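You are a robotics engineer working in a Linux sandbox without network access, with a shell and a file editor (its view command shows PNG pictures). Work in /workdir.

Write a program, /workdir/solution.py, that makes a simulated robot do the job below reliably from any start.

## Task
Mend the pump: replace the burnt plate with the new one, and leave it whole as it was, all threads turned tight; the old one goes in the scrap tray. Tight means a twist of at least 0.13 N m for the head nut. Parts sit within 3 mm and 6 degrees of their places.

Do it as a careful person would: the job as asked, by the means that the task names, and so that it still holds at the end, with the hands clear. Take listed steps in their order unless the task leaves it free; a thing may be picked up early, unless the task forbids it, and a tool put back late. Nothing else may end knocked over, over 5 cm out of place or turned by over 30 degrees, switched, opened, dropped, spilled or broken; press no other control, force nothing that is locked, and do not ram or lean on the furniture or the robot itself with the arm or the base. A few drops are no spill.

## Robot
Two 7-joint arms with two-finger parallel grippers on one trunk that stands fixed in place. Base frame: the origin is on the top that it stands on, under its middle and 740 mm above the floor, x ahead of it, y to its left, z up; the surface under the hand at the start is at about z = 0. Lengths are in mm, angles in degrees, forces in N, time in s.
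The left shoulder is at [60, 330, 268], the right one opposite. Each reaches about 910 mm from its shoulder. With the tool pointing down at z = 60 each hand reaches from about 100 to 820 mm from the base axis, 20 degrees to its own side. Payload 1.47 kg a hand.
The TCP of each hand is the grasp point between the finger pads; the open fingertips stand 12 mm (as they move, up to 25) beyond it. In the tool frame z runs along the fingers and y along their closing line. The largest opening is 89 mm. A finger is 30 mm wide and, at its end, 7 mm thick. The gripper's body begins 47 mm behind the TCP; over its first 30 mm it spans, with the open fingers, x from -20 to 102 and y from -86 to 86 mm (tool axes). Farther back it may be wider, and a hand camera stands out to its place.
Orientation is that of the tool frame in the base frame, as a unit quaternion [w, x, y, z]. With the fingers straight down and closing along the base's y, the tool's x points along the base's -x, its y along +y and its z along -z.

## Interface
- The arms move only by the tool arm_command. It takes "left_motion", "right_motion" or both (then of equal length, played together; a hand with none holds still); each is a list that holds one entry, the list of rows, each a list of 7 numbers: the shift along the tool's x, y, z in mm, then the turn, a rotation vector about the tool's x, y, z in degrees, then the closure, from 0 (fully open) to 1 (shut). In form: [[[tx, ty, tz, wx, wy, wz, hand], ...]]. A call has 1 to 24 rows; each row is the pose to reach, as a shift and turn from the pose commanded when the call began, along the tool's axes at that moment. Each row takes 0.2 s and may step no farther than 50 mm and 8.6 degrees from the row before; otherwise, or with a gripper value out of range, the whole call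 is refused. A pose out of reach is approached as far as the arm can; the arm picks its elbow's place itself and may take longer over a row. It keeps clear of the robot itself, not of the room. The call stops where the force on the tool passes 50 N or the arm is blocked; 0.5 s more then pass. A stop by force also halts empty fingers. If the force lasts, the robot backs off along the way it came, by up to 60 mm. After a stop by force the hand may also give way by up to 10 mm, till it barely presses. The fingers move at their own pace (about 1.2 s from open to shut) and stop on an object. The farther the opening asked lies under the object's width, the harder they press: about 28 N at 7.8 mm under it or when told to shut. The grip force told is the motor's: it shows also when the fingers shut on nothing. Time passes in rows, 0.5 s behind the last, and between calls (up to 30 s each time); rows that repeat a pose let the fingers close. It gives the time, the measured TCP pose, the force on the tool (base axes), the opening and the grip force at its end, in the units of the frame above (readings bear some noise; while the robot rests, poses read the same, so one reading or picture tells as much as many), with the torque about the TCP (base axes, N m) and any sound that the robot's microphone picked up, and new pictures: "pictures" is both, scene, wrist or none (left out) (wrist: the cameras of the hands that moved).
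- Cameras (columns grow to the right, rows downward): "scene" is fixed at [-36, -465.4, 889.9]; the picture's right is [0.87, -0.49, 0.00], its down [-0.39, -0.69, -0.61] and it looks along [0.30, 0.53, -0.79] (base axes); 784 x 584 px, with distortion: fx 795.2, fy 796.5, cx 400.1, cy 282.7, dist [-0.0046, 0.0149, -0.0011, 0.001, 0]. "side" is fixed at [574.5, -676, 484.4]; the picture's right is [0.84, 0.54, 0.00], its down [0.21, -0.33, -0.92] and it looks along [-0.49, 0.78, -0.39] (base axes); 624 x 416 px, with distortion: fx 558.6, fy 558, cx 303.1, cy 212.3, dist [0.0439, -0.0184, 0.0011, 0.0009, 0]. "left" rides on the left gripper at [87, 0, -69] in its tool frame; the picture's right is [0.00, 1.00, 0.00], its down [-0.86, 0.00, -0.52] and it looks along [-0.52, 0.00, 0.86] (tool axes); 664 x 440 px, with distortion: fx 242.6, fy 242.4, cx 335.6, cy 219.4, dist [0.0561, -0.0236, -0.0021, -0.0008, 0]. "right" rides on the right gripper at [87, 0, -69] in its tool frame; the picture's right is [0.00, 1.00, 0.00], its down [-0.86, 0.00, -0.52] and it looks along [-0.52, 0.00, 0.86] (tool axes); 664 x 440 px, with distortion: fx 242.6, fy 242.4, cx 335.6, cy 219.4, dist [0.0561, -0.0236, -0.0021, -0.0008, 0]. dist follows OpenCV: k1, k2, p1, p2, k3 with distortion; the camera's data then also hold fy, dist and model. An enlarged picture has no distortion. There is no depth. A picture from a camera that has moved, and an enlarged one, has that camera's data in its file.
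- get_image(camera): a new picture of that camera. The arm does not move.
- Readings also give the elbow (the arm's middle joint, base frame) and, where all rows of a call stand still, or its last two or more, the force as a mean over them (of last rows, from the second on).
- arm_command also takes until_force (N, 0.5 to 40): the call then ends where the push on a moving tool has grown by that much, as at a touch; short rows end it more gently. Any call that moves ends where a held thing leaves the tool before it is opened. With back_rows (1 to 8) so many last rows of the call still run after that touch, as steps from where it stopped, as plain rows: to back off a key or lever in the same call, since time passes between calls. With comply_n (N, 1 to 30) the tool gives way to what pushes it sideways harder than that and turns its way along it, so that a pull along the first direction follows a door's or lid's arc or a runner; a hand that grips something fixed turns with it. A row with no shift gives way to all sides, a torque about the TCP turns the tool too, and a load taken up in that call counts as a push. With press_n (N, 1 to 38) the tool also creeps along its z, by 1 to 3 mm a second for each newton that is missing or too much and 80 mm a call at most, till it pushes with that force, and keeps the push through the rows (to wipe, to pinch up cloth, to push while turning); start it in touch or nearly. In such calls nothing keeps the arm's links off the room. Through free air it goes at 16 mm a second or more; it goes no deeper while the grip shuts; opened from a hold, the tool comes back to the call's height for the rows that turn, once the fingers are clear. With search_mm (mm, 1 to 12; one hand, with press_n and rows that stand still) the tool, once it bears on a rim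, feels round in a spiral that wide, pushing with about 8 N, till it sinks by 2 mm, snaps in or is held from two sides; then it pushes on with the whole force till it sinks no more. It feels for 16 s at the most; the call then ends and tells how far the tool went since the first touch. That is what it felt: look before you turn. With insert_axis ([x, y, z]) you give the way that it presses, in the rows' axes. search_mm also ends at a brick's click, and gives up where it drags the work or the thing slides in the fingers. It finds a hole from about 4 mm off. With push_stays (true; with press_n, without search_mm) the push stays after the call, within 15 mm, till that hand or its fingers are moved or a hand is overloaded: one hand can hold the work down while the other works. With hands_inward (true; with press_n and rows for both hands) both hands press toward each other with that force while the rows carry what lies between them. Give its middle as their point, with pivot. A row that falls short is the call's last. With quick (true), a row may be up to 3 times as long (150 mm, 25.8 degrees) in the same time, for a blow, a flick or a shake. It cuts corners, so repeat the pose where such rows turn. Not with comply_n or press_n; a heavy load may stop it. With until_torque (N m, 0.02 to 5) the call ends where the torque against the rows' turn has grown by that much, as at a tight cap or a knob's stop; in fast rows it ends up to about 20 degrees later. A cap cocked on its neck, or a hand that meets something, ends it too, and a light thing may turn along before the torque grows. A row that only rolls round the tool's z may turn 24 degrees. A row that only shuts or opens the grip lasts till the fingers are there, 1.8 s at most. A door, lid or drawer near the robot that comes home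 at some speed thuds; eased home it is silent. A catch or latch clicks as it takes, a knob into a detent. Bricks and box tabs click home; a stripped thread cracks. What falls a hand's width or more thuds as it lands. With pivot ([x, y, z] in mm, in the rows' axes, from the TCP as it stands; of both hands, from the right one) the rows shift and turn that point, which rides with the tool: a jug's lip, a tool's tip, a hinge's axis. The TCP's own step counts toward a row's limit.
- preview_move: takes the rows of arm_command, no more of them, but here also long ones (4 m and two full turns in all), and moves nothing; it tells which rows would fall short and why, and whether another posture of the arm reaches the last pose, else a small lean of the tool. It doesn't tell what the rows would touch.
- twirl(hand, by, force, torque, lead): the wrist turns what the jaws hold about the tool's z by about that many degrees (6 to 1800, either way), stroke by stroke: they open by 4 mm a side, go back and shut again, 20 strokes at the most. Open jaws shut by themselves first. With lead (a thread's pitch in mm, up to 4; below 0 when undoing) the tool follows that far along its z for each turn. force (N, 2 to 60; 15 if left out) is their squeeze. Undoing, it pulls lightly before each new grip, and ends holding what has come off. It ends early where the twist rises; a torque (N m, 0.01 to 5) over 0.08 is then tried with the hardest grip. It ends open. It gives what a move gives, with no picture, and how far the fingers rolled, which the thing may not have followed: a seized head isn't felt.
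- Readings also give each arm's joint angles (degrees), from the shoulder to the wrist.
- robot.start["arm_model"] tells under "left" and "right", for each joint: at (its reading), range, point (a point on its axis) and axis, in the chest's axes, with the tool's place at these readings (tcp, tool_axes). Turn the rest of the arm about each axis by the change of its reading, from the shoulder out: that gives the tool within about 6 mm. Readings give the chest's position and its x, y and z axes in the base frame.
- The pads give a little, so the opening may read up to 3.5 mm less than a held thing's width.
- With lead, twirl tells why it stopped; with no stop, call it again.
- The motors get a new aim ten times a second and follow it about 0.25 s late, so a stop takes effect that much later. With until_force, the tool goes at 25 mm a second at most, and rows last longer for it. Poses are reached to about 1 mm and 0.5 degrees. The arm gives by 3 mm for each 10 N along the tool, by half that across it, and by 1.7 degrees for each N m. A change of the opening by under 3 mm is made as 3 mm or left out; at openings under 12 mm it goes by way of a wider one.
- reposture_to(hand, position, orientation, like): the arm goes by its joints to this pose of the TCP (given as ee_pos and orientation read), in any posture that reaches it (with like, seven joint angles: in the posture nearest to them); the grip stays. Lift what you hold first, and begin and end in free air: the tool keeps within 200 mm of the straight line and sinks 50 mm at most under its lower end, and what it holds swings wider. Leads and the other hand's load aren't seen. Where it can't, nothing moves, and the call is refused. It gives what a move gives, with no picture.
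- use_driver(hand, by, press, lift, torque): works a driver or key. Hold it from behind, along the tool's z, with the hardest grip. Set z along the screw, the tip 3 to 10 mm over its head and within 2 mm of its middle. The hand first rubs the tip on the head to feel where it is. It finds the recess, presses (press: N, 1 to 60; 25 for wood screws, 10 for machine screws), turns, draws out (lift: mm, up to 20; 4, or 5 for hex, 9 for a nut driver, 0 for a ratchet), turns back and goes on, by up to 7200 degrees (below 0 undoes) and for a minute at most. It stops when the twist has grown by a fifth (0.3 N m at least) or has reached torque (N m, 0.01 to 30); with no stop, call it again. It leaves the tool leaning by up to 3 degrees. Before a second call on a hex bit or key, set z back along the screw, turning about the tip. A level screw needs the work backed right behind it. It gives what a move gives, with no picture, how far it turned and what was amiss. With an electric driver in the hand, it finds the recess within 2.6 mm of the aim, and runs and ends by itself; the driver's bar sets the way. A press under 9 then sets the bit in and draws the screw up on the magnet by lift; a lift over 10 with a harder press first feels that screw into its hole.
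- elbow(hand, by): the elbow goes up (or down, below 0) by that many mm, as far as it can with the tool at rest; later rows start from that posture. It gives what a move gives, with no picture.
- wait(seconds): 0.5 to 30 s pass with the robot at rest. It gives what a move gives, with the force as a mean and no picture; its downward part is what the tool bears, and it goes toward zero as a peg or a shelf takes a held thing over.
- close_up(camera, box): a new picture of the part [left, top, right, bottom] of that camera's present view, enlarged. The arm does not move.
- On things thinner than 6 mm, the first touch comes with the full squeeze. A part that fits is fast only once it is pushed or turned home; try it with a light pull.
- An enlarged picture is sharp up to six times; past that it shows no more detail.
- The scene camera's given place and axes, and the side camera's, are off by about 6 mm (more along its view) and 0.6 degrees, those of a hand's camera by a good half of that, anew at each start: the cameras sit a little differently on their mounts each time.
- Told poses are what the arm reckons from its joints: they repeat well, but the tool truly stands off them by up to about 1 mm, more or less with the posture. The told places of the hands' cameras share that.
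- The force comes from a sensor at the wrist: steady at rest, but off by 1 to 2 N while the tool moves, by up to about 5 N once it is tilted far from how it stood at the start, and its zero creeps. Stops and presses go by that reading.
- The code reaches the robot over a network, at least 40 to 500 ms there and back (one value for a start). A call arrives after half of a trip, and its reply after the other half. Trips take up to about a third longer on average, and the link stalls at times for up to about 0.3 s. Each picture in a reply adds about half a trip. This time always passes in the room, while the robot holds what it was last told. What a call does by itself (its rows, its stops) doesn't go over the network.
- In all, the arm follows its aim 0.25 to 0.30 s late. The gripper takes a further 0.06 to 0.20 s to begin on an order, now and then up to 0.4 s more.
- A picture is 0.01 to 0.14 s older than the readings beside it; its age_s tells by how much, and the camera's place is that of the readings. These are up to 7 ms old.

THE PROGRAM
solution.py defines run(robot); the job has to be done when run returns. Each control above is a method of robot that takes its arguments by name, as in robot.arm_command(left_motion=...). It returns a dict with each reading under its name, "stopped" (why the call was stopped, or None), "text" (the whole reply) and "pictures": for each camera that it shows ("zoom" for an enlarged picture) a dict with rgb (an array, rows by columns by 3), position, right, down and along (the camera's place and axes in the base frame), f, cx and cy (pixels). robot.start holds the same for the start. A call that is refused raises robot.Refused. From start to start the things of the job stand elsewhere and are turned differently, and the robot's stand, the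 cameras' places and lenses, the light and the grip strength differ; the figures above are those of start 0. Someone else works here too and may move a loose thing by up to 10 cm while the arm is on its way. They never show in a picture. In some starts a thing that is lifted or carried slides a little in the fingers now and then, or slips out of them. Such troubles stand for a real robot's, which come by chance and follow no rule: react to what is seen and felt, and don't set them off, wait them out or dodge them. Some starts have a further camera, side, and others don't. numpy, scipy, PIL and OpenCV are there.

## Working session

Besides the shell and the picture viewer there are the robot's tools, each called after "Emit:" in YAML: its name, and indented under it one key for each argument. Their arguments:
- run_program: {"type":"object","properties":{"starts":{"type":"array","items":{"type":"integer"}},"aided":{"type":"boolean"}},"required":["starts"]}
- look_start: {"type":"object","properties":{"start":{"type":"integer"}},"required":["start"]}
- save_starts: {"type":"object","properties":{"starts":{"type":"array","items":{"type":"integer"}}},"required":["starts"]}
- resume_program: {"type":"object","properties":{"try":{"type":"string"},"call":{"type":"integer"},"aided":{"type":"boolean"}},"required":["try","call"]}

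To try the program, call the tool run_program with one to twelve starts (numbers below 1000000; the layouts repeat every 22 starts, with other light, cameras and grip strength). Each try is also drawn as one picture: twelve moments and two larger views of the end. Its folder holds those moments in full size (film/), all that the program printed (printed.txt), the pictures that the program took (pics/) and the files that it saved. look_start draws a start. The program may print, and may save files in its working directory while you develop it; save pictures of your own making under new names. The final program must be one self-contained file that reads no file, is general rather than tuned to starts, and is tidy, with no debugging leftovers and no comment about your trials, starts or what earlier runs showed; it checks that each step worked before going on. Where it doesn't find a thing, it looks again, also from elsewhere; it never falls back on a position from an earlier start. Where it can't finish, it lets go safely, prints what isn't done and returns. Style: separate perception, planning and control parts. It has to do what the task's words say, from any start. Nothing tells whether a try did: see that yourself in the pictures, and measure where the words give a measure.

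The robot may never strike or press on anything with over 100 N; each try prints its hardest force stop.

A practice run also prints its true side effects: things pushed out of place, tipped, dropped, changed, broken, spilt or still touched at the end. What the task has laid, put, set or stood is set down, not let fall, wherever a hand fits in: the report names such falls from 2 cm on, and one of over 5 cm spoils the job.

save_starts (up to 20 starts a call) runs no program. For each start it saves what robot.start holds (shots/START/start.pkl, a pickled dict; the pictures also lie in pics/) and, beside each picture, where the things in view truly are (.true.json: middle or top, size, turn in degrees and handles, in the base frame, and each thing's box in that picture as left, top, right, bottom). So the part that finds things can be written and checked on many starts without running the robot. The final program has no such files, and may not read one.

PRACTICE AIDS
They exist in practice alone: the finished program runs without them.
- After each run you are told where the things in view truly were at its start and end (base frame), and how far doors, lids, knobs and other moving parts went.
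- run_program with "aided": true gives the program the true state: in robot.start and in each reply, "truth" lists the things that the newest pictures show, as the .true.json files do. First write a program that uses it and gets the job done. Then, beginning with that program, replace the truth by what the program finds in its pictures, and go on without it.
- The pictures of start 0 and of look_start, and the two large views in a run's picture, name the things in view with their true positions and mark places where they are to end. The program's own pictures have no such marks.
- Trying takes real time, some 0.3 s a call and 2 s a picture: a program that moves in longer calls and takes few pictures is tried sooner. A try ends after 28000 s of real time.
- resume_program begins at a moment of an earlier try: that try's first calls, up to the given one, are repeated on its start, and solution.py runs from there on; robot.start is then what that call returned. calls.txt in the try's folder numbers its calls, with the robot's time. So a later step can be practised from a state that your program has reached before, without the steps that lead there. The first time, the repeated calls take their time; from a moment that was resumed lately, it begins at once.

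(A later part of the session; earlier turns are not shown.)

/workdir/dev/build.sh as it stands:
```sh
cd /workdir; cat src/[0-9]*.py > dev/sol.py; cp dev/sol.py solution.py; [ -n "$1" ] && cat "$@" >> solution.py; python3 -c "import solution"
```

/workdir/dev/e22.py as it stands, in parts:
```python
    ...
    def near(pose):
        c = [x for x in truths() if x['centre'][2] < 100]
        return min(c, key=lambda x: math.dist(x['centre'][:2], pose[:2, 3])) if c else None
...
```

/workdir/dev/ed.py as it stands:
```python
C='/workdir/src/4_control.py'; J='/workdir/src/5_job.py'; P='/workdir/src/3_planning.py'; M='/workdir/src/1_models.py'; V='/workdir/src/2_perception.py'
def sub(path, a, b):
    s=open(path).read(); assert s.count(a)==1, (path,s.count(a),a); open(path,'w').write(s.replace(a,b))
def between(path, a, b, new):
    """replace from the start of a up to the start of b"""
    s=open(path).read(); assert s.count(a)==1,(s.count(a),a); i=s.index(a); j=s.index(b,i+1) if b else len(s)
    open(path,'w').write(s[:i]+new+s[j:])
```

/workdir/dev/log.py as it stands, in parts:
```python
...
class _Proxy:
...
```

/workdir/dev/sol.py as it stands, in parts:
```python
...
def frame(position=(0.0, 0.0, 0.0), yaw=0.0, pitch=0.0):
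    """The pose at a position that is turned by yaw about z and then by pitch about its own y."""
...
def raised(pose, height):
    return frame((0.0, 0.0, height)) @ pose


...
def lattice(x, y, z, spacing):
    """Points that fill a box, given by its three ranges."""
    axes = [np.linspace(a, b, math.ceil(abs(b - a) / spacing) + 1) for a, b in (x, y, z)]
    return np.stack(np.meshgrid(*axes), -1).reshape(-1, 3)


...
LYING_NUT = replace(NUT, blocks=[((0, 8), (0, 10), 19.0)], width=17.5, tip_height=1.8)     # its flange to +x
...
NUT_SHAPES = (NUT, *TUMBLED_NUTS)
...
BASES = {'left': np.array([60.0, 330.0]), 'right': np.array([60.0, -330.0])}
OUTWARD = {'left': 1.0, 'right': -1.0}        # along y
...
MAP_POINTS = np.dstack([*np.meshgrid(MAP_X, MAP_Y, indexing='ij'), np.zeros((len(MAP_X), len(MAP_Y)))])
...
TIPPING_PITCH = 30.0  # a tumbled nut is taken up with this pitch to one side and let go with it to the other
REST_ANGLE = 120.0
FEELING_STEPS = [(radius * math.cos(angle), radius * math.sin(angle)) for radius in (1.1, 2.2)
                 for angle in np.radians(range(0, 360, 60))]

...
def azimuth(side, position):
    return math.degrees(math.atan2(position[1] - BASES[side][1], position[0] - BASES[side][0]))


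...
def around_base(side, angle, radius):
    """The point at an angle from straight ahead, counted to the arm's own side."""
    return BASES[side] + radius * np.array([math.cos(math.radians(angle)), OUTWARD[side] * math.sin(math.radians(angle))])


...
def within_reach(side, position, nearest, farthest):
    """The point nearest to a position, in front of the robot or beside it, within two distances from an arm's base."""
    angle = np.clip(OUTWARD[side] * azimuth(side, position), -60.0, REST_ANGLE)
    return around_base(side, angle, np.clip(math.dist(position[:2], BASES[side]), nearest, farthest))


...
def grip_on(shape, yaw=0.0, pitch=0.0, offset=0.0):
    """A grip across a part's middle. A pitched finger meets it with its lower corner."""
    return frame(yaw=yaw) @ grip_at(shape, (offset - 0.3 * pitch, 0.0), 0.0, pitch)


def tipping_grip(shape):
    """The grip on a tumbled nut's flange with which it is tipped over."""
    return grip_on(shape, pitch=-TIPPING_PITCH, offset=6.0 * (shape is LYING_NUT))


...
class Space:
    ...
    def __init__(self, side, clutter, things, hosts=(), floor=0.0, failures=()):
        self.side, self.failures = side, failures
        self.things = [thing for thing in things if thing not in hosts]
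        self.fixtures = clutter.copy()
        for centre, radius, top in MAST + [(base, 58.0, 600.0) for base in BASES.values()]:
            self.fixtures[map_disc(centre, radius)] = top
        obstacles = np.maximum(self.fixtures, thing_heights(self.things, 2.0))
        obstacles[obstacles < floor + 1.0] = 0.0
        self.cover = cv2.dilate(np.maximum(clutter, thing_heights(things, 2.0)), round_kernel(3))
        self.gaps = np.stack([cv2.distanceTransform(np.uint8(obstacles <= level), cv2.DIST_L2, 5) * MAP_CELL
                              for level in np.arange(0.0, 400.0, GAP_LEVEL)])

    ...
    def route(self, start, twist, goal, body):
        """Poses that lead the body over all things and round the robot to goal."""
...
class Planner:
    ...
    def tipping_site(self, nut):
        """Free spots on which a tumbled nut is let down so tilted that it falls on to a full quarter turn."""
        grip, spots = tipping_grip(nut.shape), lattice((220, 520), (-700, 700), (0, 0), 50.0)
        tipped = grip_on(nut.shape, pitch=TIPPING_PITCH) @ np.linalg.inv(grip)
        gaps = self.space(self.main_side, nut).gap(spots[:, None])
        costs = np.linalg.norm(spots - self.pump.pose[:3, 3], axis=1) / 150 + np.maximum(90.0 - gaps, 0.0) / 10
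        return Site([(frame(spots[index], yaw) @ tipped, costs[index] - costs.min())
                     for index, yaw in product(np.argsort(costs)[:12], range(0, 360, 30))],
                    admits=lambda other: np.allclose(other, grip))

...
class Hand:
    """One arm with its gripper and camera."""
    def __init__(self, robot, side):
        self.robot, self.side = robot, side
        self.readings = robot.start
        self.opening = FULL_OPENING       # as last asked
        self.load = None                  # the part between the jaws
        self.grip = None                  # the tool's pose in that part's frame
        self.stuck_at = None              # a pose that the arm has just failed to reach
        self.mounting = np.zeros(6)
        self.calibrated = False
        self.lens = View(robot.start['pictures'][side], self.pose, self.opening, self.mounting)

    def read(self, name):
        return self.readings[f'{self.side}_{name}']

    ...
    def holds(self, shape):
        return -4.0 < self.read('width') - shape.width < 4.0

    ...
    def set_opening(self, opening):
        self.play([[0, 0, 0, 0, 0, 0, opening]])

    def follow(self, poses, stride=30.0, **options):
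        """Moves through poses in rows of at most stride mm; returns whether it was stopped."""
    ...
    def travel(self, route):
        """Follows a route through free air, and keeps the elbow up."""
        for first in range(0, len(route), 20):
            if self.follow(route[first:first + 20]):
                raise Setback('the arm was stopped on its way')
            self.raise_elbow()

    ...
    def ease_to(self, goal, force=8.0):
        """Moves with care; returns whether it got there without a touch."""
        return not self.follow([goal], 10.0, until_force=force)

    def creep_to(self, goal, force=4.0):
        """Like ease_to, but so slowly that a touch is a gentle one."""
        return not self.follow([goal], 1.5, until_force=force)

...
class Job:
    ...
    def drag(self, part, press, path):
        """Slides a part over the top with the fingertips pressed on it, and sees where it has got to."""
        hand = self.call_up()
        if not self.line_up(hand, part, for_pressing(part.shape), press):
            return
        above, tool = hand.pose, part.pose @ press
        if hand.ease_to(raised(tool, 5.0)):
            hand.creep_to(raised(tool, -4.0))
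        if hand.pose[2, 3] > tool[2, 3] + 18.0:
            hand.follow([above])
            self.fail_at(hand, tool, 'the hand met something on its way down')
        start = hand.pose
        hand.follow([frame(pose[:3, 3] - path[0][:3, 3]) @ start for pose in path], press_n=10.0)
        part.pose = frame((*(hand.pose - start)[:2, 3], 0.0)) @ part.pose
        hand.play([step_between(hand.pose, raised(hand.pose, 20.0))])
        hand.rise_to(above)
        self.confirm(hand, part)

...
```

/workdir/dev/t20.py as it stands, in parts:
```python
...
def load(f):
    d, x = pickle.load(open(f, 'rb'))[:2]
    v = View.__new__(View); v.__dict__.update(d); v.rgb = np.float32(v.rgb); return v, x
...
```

```bash
cd /workdir; python3 dev/v.py 025_start40 166 175 250 -J; python3 dev/v.py 025_start23 364 371 250 -J;  python3 dev/v.py 025_start23 434 446 200
```

```text
166 arm r t383 16 [-98.5 -69.7 215.1 17.5 -26.1 66.6 0.9] p [183.1,-177.8,115.3] hd -38.7 F [0.9,-1.0,-0.2] Tz -0.03 w 10.1 J [10,-40,13,171,36,70,39] ez 526 ['head pan,tilt: [1.8,68.8]']
 # 168 match exp [183.63 -178.18 0 1.43 0.] 0.44 LYING_NUT [183.1 -179.56 0 1.43 0.] TRUE [183.0,-179.0,10.0] -92.0 90
170 arm r t387 1 [-0.4 1.4 0.2 0 -0.4 -0.1 0.9] p [182.2,-177.9,115.2] hd -38.6 F [0.9,-1.0,-0.6] Tz -0.03 w 10.1 J [10,-40,13,170,36,70,39] ez 527 ['head pan,tilt: [1.8,68.8]']
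171 arm r t390 7 [31.5 0.7 53.5 0 0.3 0 0.9] {uf: 8.0} p [181.8,-179.5,53.2] hd -38.4 F [1.0,-1.2,-0.4] Tz -0.04 w 10.1 J [13,-24,15,174,43,53,31] ez 556 ['head pan,tilt: [1.8,68.8]']
172 arm r t392 7 [4.1 -0.7 8.1 -0.1 0 0.2 0.9] {uf: 4.0} p [181.5,-178.3,45.7] hd -38.4 F [1.1,-0.9,-0.1] Tz -0.02 w 10.1 J [13,-22,15,174,44,51,30] ez 559 ['head pan,tilt: [1.8,68.8]',"STOP 7: touch's line,as far along as the tool got"]
173 arm r t396 23 [174.8 -87.7 -100.7 0 0 0 0.9] {'press_n': 10.0} p [274.8,-230.5,29.5] hd -38.6 F [2.1,-1.7,-0.4] Tz -0.02 w 10.1 J [1,-1,7,158,29,50,22] ez 562 ['head pan,tilt: [1.8,68.8]','STOP 15: the force on the tool passed its limit at 53 N (
174 arm r t397 1 [-10.5 0.2 -17.1 0 0 0 0.9] p [272.8,-229.9,49.3] hd -38.5 F [1.0,-0.8,-0.4] Tz -0.01 w 10.1 J [1,-5,7,158,28,54,24] ez 565 ['head pan,tilt: [1.8,68.8]']
175 arm r t398 3 [-34.2 0.6 -56.3 0 0 0 0.9] p [272.9,-229.7,115.5] hd -38.4 F [1.2,-1.1,-0.3] Tz -0.03 w 10.1 J [0,-18,6,156,24,68,30] ez 563 ['head pan,tilt: [1.8,68.8]']
 # 176 match exp [276.4 -231.76 0 1.43 0.] 0.01 LYING_NUT [265.99 -217.23 0 171.43 0.] TRUE [183.0,-183.0,10.0] -40.0 98
>> find_again second nut
366 arm r t746 1 [-1.7 1.6 1. 0 0.3 0.4 0.9] p [410.0,-520.8,255.1] hd -149.5 F [1.0,-0.2,1.3] Tz 0.04 w 10.0 J [-59,-22,15,139,40,62,85] ez 558 
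367 arm r t754 21 [102.4 -0.5 174.1 0 0.2 -0.3 0.9] {uf: 8.0} p [408.4,-521.2,52.7] hd -149.4 F [1.0,0.0,1.1] Tz 0.04 w 10.0 J [-53,5,16,148,62,30,57] ez 556 
368 arm r t756 6 [3.6 -0.4 7.8 0 -0.2 -0.2 0.9] {uf: 4.0} p [409.8,-521.8,46.6] hd -148.6 F [0.8,-0.4,1.7] Tz 0.05 w 10.0 J [-53,6,16,148,63,29,55] ez 554 ["STOP 6: touch's line,as far along as the tool got"]
369 arm r t759 9 [66.6 22.3 -38.2 0 0 0 0.9] {'press_n': 10.0} p [346.5,-536.2,29.1] hd -148.3 F [7.7,3.3,12.6] Tz -0.02 w 9.5 J [-57,4,11,153,65,32,43] ez 556 
!! SETBACK in drag the arm fell short of a pose
!! SETBACK in carry the arm fell short of a pose
370 arm r t764 19 [-99.7 45.8 -210 -30.4 19.1 -109.7 0.9] p [303.1,-505.2,256.1] hd -36.0 F [0.6,-0.3,0.1] Tz -0.02 w 10.0 J [-45,-35,8,143,4,72,-4] ez 539 
<< grasp 24.2 ('right',array([3.83,-6.63,30.72,-60 ,160.]))
>> drag third nut
<< drag 17.8
>> drag third nut
436 arm r t883 1 [-0.6 -0.8 0.4 0.3 0.2 -0.1 0.9] p [323.4,-651.5,86.5] hd -29.8 F [-0.3,-1.3,-1.4] Tz -0.11 w 19.5 ez 515 
437 arm r t886 5 [24.1 0.6 41.8 -0.2 0 0.2 0.9] {uf: 8.0} p [323.9,-651.7,40.0] hd -29.9 F [0.1,0.0,2.6] Tz -0.1 w 19.5 ez 499 
438 arm r t887 11 [7.4 0.5 13.9 -0.2 0.1 0.1 0.9] {uf: 4.0} p [323.4,-651.9,40.1] hd -30.2 F [0.0,-0.9,-0.7] Tz -0.09 w 19.2 ez 499 ["STOP 3: touch's line,as far along as the tool got"]
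439 arm r t888 2 [-23.3 0.2 -40.1 0 0 0 0.9] p [322.6,-651.5,86.4] hd -30.2 F [-0.5,-1.0,-1.8] Tz -0.1 w 19.2 ez 515 
!! SETBACK in tip_over it did not come to rest at the right height
!! SETBACK in carry it did not come to rest at the right height
>> tip_over third nut
441 arm r t890 5 [-36.7 25.1 21.7 0.1 0.2 -0.2 0.9] p [273.4,-652.1,85.4] hd -29.9 F [-0.2,-1.0,-1.5] Tz -0.08 w 19.2 ez 529 
444 arm r t892 1 [-0.4 -0.1 0.2 -0.2 0.1 0.1 0.9] p [273.5,-652.2,86.2] hd -29.7 F [-0.7,-1.6,-1.1] Tz -0.13 w 13.5 ez 530 
445 arm r t893 5 [23.5 -0.2 41.8 0.1 -0.1 0.2 0.9] {uf: 8.0} p [273.4,-652.4,85.8] hd -29.9 F [0.1,-1.1,-1.5] Tz -0.08 w 8.0 ez 530 ['STOP 1: the held thing left the tool']
446 arm r t894 1 [-0.2 0 -0.3 0 0 0 0.9] p [273.5,-652.5,85.8] hd -29.9 F [0.1,-1.1,-1.4] Tz -0.08 w 8.0 ez 530 
!! SETBACK in tip_over it did not come to rest at the right height
!! SETBACK in carry it did not come to rest at the right height
>> find_again third nut
```

```bash
cd /workdir; sed -n '325,333p' runs/025_start28/calls.txt | cut -c1-150; python3 dev/v.py 025_start28 309 331 170; cat dev/log.py | head -60
```

```text
325 664.7 s close_up
326 666.0 s preview_move
327 667.1 s arm_command
328 670.2 s arm_command
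329 671.8 s arm_command
330 674.9 s arm_command
331 676.1 s elbow
332 676.7 s preview_move
333 679.5 s arm_command
 # 311 match exp [368.69 -80.65 0 38.93 0.] 0.5 LYING_NUT [369.26 -79.72 0 88.93 0.] TRUE [369.0,-80.0,10.0] -94.0 98
<< grasp 2.5 ('right',array([2.34,0 ,31.22,0 ,150.]))
<< grasp 2.5 ('right',array([2.34,0 ,31.22,0 ,150.]))
313 arm r t663 18 [-1.4 1.2 243.6 12.9 28.3 -48. 0.7] p [370.0,-76.0,86.4] hd 88.8 F [1.7,-1.0,-1.9] Tz 0.13 w 28.3 ez 563 
 # 315 match exp [369.26 -79.72 0 88.93 0.] 0.47 LYING_NUT [368.93 -79.01 0 88.93 0.] TRUE [369.0,-80.0,10.0] -94.0 98
317 arm r t667 1 [-0.6 -1. -0.3 0.3 0.2 -0.1 0.7] p [369.6,-77.4,86.4] hd 89.1 F [2.0,-0.9,-1.7] Tz 0.15 w 28.3 ez 563 
318 arm r t670 6 [-27.4 -0.6 47.9 -0.2 -0.5 0.2 0.7] {uf: 8.0} p [369.1,-76.3,31.2] hd 88.9 F [1.8,-0.9,-1.7] Tz 0.13 w 28.3 ez 550 
319 arm r t672 1 [0 0 0 0 0 0 0.9] p [369.0,-76.4,31.3] hd 88.9 F [1.6,-0.8,-1.5] Tz 0.13 w 20.7 ez 550 
320 arm r t675 6 [27.3 0.2 -47.6 0 0 0 0.9] {uf: 18.0} p [368.7,-76.7,86.5] hd 88.9 F [1.8,-0.7,-2.3] Tz 0.13 w 20.7 ez 564 
>> tip_over third nut
323 arm r t680 10 [26.5 0.7 15.2 0.2 -59.8 -1.3 0.9] p [370.0,-45.7,85.9] hd 89.8 F [-0.5,-0.4,1.7] Tz 0.04 w 20.7 ez 522 
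326 arm r t682 1 [-0.5 0 0.3 -0.2 0 -0.1 0.9] p [370.6,-46.5,85.9] hd 90.4 F [-0.7,-0.3,1.7] Tz 0.06 w 20.7 ez 523 
327 arm r t685 5 [24. -0.5 41.2 0 0.1 0.3 0.9] {uf: 8.0} p [369.7,-46.4,38.0] hd 89.7 F [-0.5,-0.4,1.8] Tz 0.04 w 20.7 ez 507 
328 arm r t688 10 [6.9 0.2 11.9 0.3 -0.1 -0.3 0.9] {uf: 4.0} p [370.2,-46.3,29.5] hd 90.0 F [-0.7,-0.5,2.4] Tz 0.04 w 20.7 ez 502 ["STOP 10: touch's line,as far along as 
329 arm r t689 1 [0 0 0 0 0 0 0.7] p [370.2,-46.3,29.4] hd 90.1 F [-0.5,-0.4,2.1] Tz 0.04 w 28.3 ez 502 
330 arm r t691 2 [-28.5 0.2 -48.8 -0.2 0 -0.3 0.7] p [370.2,-47.2,85.8] hd 90.5 F [-0.4,-0.2,2.0] Tz 0.03 w 28.3 ez 524 
>> find_again third nut
331 arm r t695 17 [-145.8 -1. -197.8 13.2 28. 49.8 0.] p [369.4,-73.8,330.2] hd 39.3 F [0.2,-0.6,0.0] Tz 0.01 w 88.7 ez 562 


# ---- dev logging
import copy, sys, time, pickle, traceback
np.set_printoptions(precision=2, suppress=True, linewidth=250)
_LOG = None; _N = [0]; _TRUTH = [None]
def L(*a):
    print(*a, file=_LOG, flush=True)
def tilt_of(pose): return math.degrees(math.acos(np.clip(pose[2, 2], -1.0, 1.0)))
def _pz(p): return None if p is None else np.r_[p[:3, 3], yaw_of(p), tilt_of(p)]
class _Proxy:
    def __init__(s, r):
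        s._r = r; s.start = dict(r.start); s.Refused = r.Refused
        if not all(k in (r.start.get('pictures') or {}) for k in BASES):
            s.start['pictures'] = {k: r.get_image(camera=k)['pictures'][k] for k in BASES}
    def __getattr__(s, name):
        f = getattr(s._r, name)
        def call(**k):
            _N[0] += 1
            try: r = f(**k)
            except s.Refused as e: L(_N[0], name, 'REFUSED', e, str(k)[:600]); raise
            if r.get('truth'): _TRUTH[0] = r['truth']
            side = k.get('hand') or k.get('camera') or ('left' if 'left_motion' in k else 'right')
            extra = [l[:200] for l in r['text'].split('\n') if not l.startswith(('t:', 'left_', 'right_', 'chest', 'truth', 'stops so far')) and 'joints allow' not in l]
            if name == 'preview_move': L(_N[0], 'preview', r['text'][:200].replace('\n', ' ')); return r
            if name in ('get_image', 'close_up'): return r
            g = lambda n: r[side + '_' + n]
            R = Rotation.from_quat(np.roll(g('orientation'), -1)).as_matrix()
            rows = k.get(side + '_motion', [[]])[0]
            if name == 'elbow': extra = []
            L(_N[0], name[:3], side[0], f't{r["t"]:.0f}', len(rows), np.round(rows[-1], 1) if rows else '', {a: b for a, b in k.items() if 'motion' not in a and a not in ('hand', 'by')} or '',
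              'p', g('ee_pos'), f'hd {math.degrees(math.atan2(R[1,0],R[0,0])):.1f}', 'F', g('force'), 'T', g('torque'), 'w', g('width'), 'J', str([round(a) for a in g('joint angles')]).replace(' ',''), 'ez', round(g('elbow')[2]), extra or '')
            return r
        return call
_refine0 = refine; _Q = []
def refine(*a, **k):
    r = _refine0(*a, **k); _Q.append(round(r[1], 2)); return r
def _name(shape): return 'LYING_NUT' if shape is LYING_NUT else 'UPTURNED_NUT' if shape is UPTURNED_NUT else next((n for n in ('NUT', 'SHROUD', 'HEAD', 'NEW_PLATE', 'BURNT_PLATE', 'TRAY', 'PUMP') if globals()[n].edges is shape.edges), '?')
_TN = dict(NUT='head nut', LYING_NUT='head nut', UPTURNED_NUT='head nut', SHROUD='red air shroud', HEAD='finned cylinder head', NEW_PLATE='new plate', BURNT_PLATE='burnt plate', TRAY='scrap', PUMP='red air shroud')
def _tr(shape, p):
    c = [t for t in (_TRUTH[0] or []) if t['name'] == _TN[_name(shape)]]
    if not c: return ''
    t = min(c, key=lambda t: np.linalg.norm(np.array(t.get('centre', t.get('top')))[:2] - p[:2, 3]))
    return f"TRUE {t.get('centre', t.get('top'))} {t.get('yaw')} {t.get('tilt')}"
def _wrapfind(f, tag):
    def g(view, shape, expected, *a):
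        _Q.clear(); p = f(view, shape, expected, *a)
        L('  #', _N[0], tag, _name(shape), 'exp', _pz(expected), 'diff', None if p is None else step_between(expected, p), _Q, _tr(shape, expected))
        if p is None or max(_Q) < 0.65 or (tag == 'held' and np.abs(step_between(expected, p)).max() > 3):
            v = copy.copy(view); v.rgb = view.rgb.astype(np.uint8)
            pickle.dump((dict(v.__dict__), _name(shape), expected, a), open(f'v{_N[0]}_{tag}.pkl', 'wb')); cv2.imwrite(f'v{_N[0]}_{tag}.png', v.rgb[..., ::-1])
        return p
    return g
find_resting = _wrapfind(find_resting, 'rest'); find_held = _wrapfind(find_held, 'held')
_match0 = match_nut
def match_nut(view, expected):
    r = _match0(view, expected)
    L('  #', _N[0], 'match exp', _pz(expected), round(float(r[0]), 2), _name(r[1]), _pz(r[2]), _tr(NUT, r[2]))
    v = copy.copy(view); v.rgb = view.rgb.astype(np.uint8); pickle.dump((dict(v.__dict__), expected), open(f'v{_N[0]}_match.pkl', 'wb')); cv2.imwrite(f'v{_N[0]}_match.png', v.rgb[..., ::-1])
    return r
```

```bash
cd /workdir; cat > dev/e24.py <<'E'


def run(robot):
    global _LOG
    _LOG = open('log.txt', 'w')
    r = _Proxy(robot); h = Hand(r, 'right'); h.opening = 28.3
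    def nut(near):
        t = [x for x in (robot.get_image(camera='right').get('truth') or []) if x['name'] == 'head nut']
        t = min(t, key=lambda x: math.dist(x['centre'][:2], near[:2]))
        return t
    show = lambda t: (t['centre'], t['yaw'], t['tilt'])
    for pick, offset, tip in VARIANTS:
        t = nut(h.pose[:3, 3]); print('start', show(t), 'variant', pick, offset, tip)
        if t['tilt'] < 20: break
        pose = frame((*t['centre'][:2], 0.0), 88.0)
        shape = replace(LYING_NUT, tip_height=tip)
        grip = grip_on(shape, pitch=pick, offset=offset)
        tool = pose @ grip
        h.follow([raised(tool, 45)]); h.ease_to(tool); h.set_opening(8.5); print(' w', h.read('width'))
        h.ease_to(raised(tool, 45), 18.0); print(' lifted', show(nut(h.pose[:3, 3])))
        down = frame((370, -70, 0), 88.0) @ grip_on(shape, pitch=30)
        h.follow([raised(down, 45)]); print(' tipped', show(nut(h.pose[:3, 3])), h.read('width'))
        h.ease_to(raised(down, 14)); h.creep_to(raised(down, -7)); print(' down', show(nut(h.pose[:3, 3])), round(h.pose[2, 3] - down[2, 3], 1))
        h.set_opening(28.3); h.follow([raised(down, 45)]); h.follow([raised(tool, 45)])
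    print('end', show(nut(h.pose[:3, 3])))
VARIANTS = [(-30, 6, 1.8), (-30, 2, 1.8), (-30, 0, 1.8), (-30, -2, 1.8), (-30, -4, 1.8)]
E
sh dev/build.sh dev/log.py dev/e24.py
```

```text
(no output)
```

Emit:
resume_program:
  try: "025_start28"
  call: 325
  aided: true

```text
start 28: the program ran to its end; ended at 737 s after 46 calls; force stops 0; side effects: none; picture: runs/026_start28/film.png
truly, at the start (base frame, mm): new plate middle [101.0, -196.0, 5.0], turned 127.0 degrees; finned cylinder head middle [200.0, -70.0, 106.0], turned -90.0 degrees; red air shroud middle [200.0, -70.0, 133.0], turned -90.0 degrees; head nut middle [167.0, -23.0, 133.0], turned -90.0 degrees; head nut middle [233.0, -23.0, 133.0], turned -90.0 degrees; head nut middle [167.0, -117.0, 133.0], turned -90.0 degrees; head nut middle [233.0, -117.0, 133.0], turned -90.0 degrees; burnt plate middle [200.0, -70.0, 85.0], turned -90.0 degrees; scrap top [83.0, 155.0, 4.0], turned -101.0 degrees; pump leaflet middle [573.0, -24.0, 133.0], turned -91.0 degrees
truly, at the end (base frame, mm): new plate middle [101.0, -196.0, 5.0], turned 127.0 degrees; finned cylinder head middle [200.0, -70.0, 106.0], turned -90.0 degrees; red air shroud middle [200.0, -70.0, 133.0], turned -90.0 degrees; head nut middle [265.0, 93.0, 8.0], turned 172.0 degrees; head nut middle [369.0, -74.0, 8.0], turned 92.0 degrees; head nut middle [167.0, -117.0, 133.0], turned -90.0 degrees; head nut middle [263.0, -254.0, 8.0], turned 143.0 degrees; burnt plate middle [200.0, -70.0, 85.0], turned -90.0 degrees; scrap top [82.0, 155.0, 4.0], turned -102.0 degrees; pump leaflet middle [573.0, -24.0, 133.0], turned -91.0 degrees; scrap tray middle [82.0, 155.0, 11.0], turned -102.0 degrees
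start ([369.0, -80.0, 10.0], -94.0, 98) variant -30 6 1.8
 w 20.7
 lifted ([369.0, -80.0, 55.0], -113.0, 97)
 tipped ([369.0, -86.0, 67.0], 91.0, 38) 20.7
 down ([369.0, -86.0, 21.0], 92.0, 38) -1.6
start ([368.0, -98.0, 10.0], -94.0, 98) variant -30 2 1.8
 w 20.7
 lifted ([368.0, -99.0, 55.0], -89.0, 98)
 tipped ([368.0, -85.0, 65.0], 88.0, 38) 20.7
 down ([369.0, -84.0, 18.0], 87.0, 38) -1.5
start ([371.0, -96.0, 10.0], -80.0, 98) variant -30 0 1.8
 w 20.3
 lifted ([371.0, -95.0, 54.0], -88.0, 98)
 tipped ([370.0, -81.0, 61.0], 87.0, 38) 20.3
 down ([369.0, -82.0, 14.0], 87.0, 38) -1.7
start ([369.0, -74.0, 8.0], 92.0, 0) variant -30 -2 1.8
end ([369.0, -74.0, 8.0], 92.0, 0)
```

```bash
cd /workdir/dev; cat > e_.py <<'E'
from ed import *
sub(P,'''REST_ANGLE = 120.0
''','''REST_ANGLE = 120.0
FARTHEST_X = 540.0    # the hands go no farther ahead, for the bench ends at a wall with a sill
''')
sub(P,'''    angle = np.clip(OUTWARD[side] * azimuth(side, position), -60.0, REST_ANGLE)
    return around_base(side, angle, np.clip(math.dist(position[:2], BASES[side]), nearest, farthest))
''','''    position = np.clip(position[:2], (-200.0, -660.0), (FARTHEST_X - 140.0, 660.0))
    angle = np.clip(OUTWARD[side] * azimuth(side, position), -60.0, REST_ANGLE)
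    return around_base(side, angle, np.clip(math.dist(position, BASES[side]), nearest, farthest))
''')
sub(P,'''        self.fixtures = clutter.copy()
''','''        self.fixtures = np.where(MAP_POINTS[..., 0] > FARTHEST_X, 600.0, clutter)
''')
sub(P,'''    """The grip on a tumbled nut's flange with which it is tipped over."""
    return grip_on(shape, pitch=-TIPPING_PITCH, offset=6.0 * (shape is LYING_NUT))
''','''    """The grip on a tumbled nut with which it is tipped over."""
    return grip_on(shape, pitch=-TIPPING_PITCH)
''')
sub(P,'lattice((220, 520), (-700, 700), (0, 0), 50.0)','lattice((200, 400), (-640, 640), (0, 0), 40.0)')
sub(C,'''        self.mounting = np.zeros(6)
''','''        self.stride = 30.0                # in free air, in mm for each row
        self.mounting = np.zeros(6)
''')
sub(C,'''        """Follows a route through free air, and keeps the elbow up."""
        for first in range(0, len(route), 20):
            if self.follow(route[first:first + 20]):
''','''        """Follows a route through free air, and keeps the elbow up. After a bump it goes more slowly."""
        for first in range(0, len(route), 20):
            if self.follow(route[first:first + 20], self.stride):
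                if self.load is None or self.holds(self.load.shape):
                    self.stuck_at, self.stride = route[-1], 10.0
''')
sub(J,'''for pose in path], press_n=10.0)''','''for pose in path],
                    press_n=5.0 if part.shape in NUT_SHAPES else 10.0)''')
E
python3 e_.py; cd ..; sh dev/build.sh dev/log.py; cd dev; timeout 500 python3 t9.py 0 14 2>&1 | tail -30 | cut -c1-160
```

```text
0 right [(-120, 120), (-120, 120), (-120, 120), (-120, 120)]
Traceback (most recent call last):
  File "/workdir/dev/t9.py", line 39, in <module>
    P,parts=world(s); print(s,P.main_side,[P.sweep(parts[f"nut{i}"]) for i in range(4)]); marks=[]; new0=parts['new'].pose; gh=P.stand_ins(parts['new']); P.thin
                                                                                                                               ^^^^^^^^^^^
AttributeError: 'Planner' object has no attribute 'stand_ins'
```

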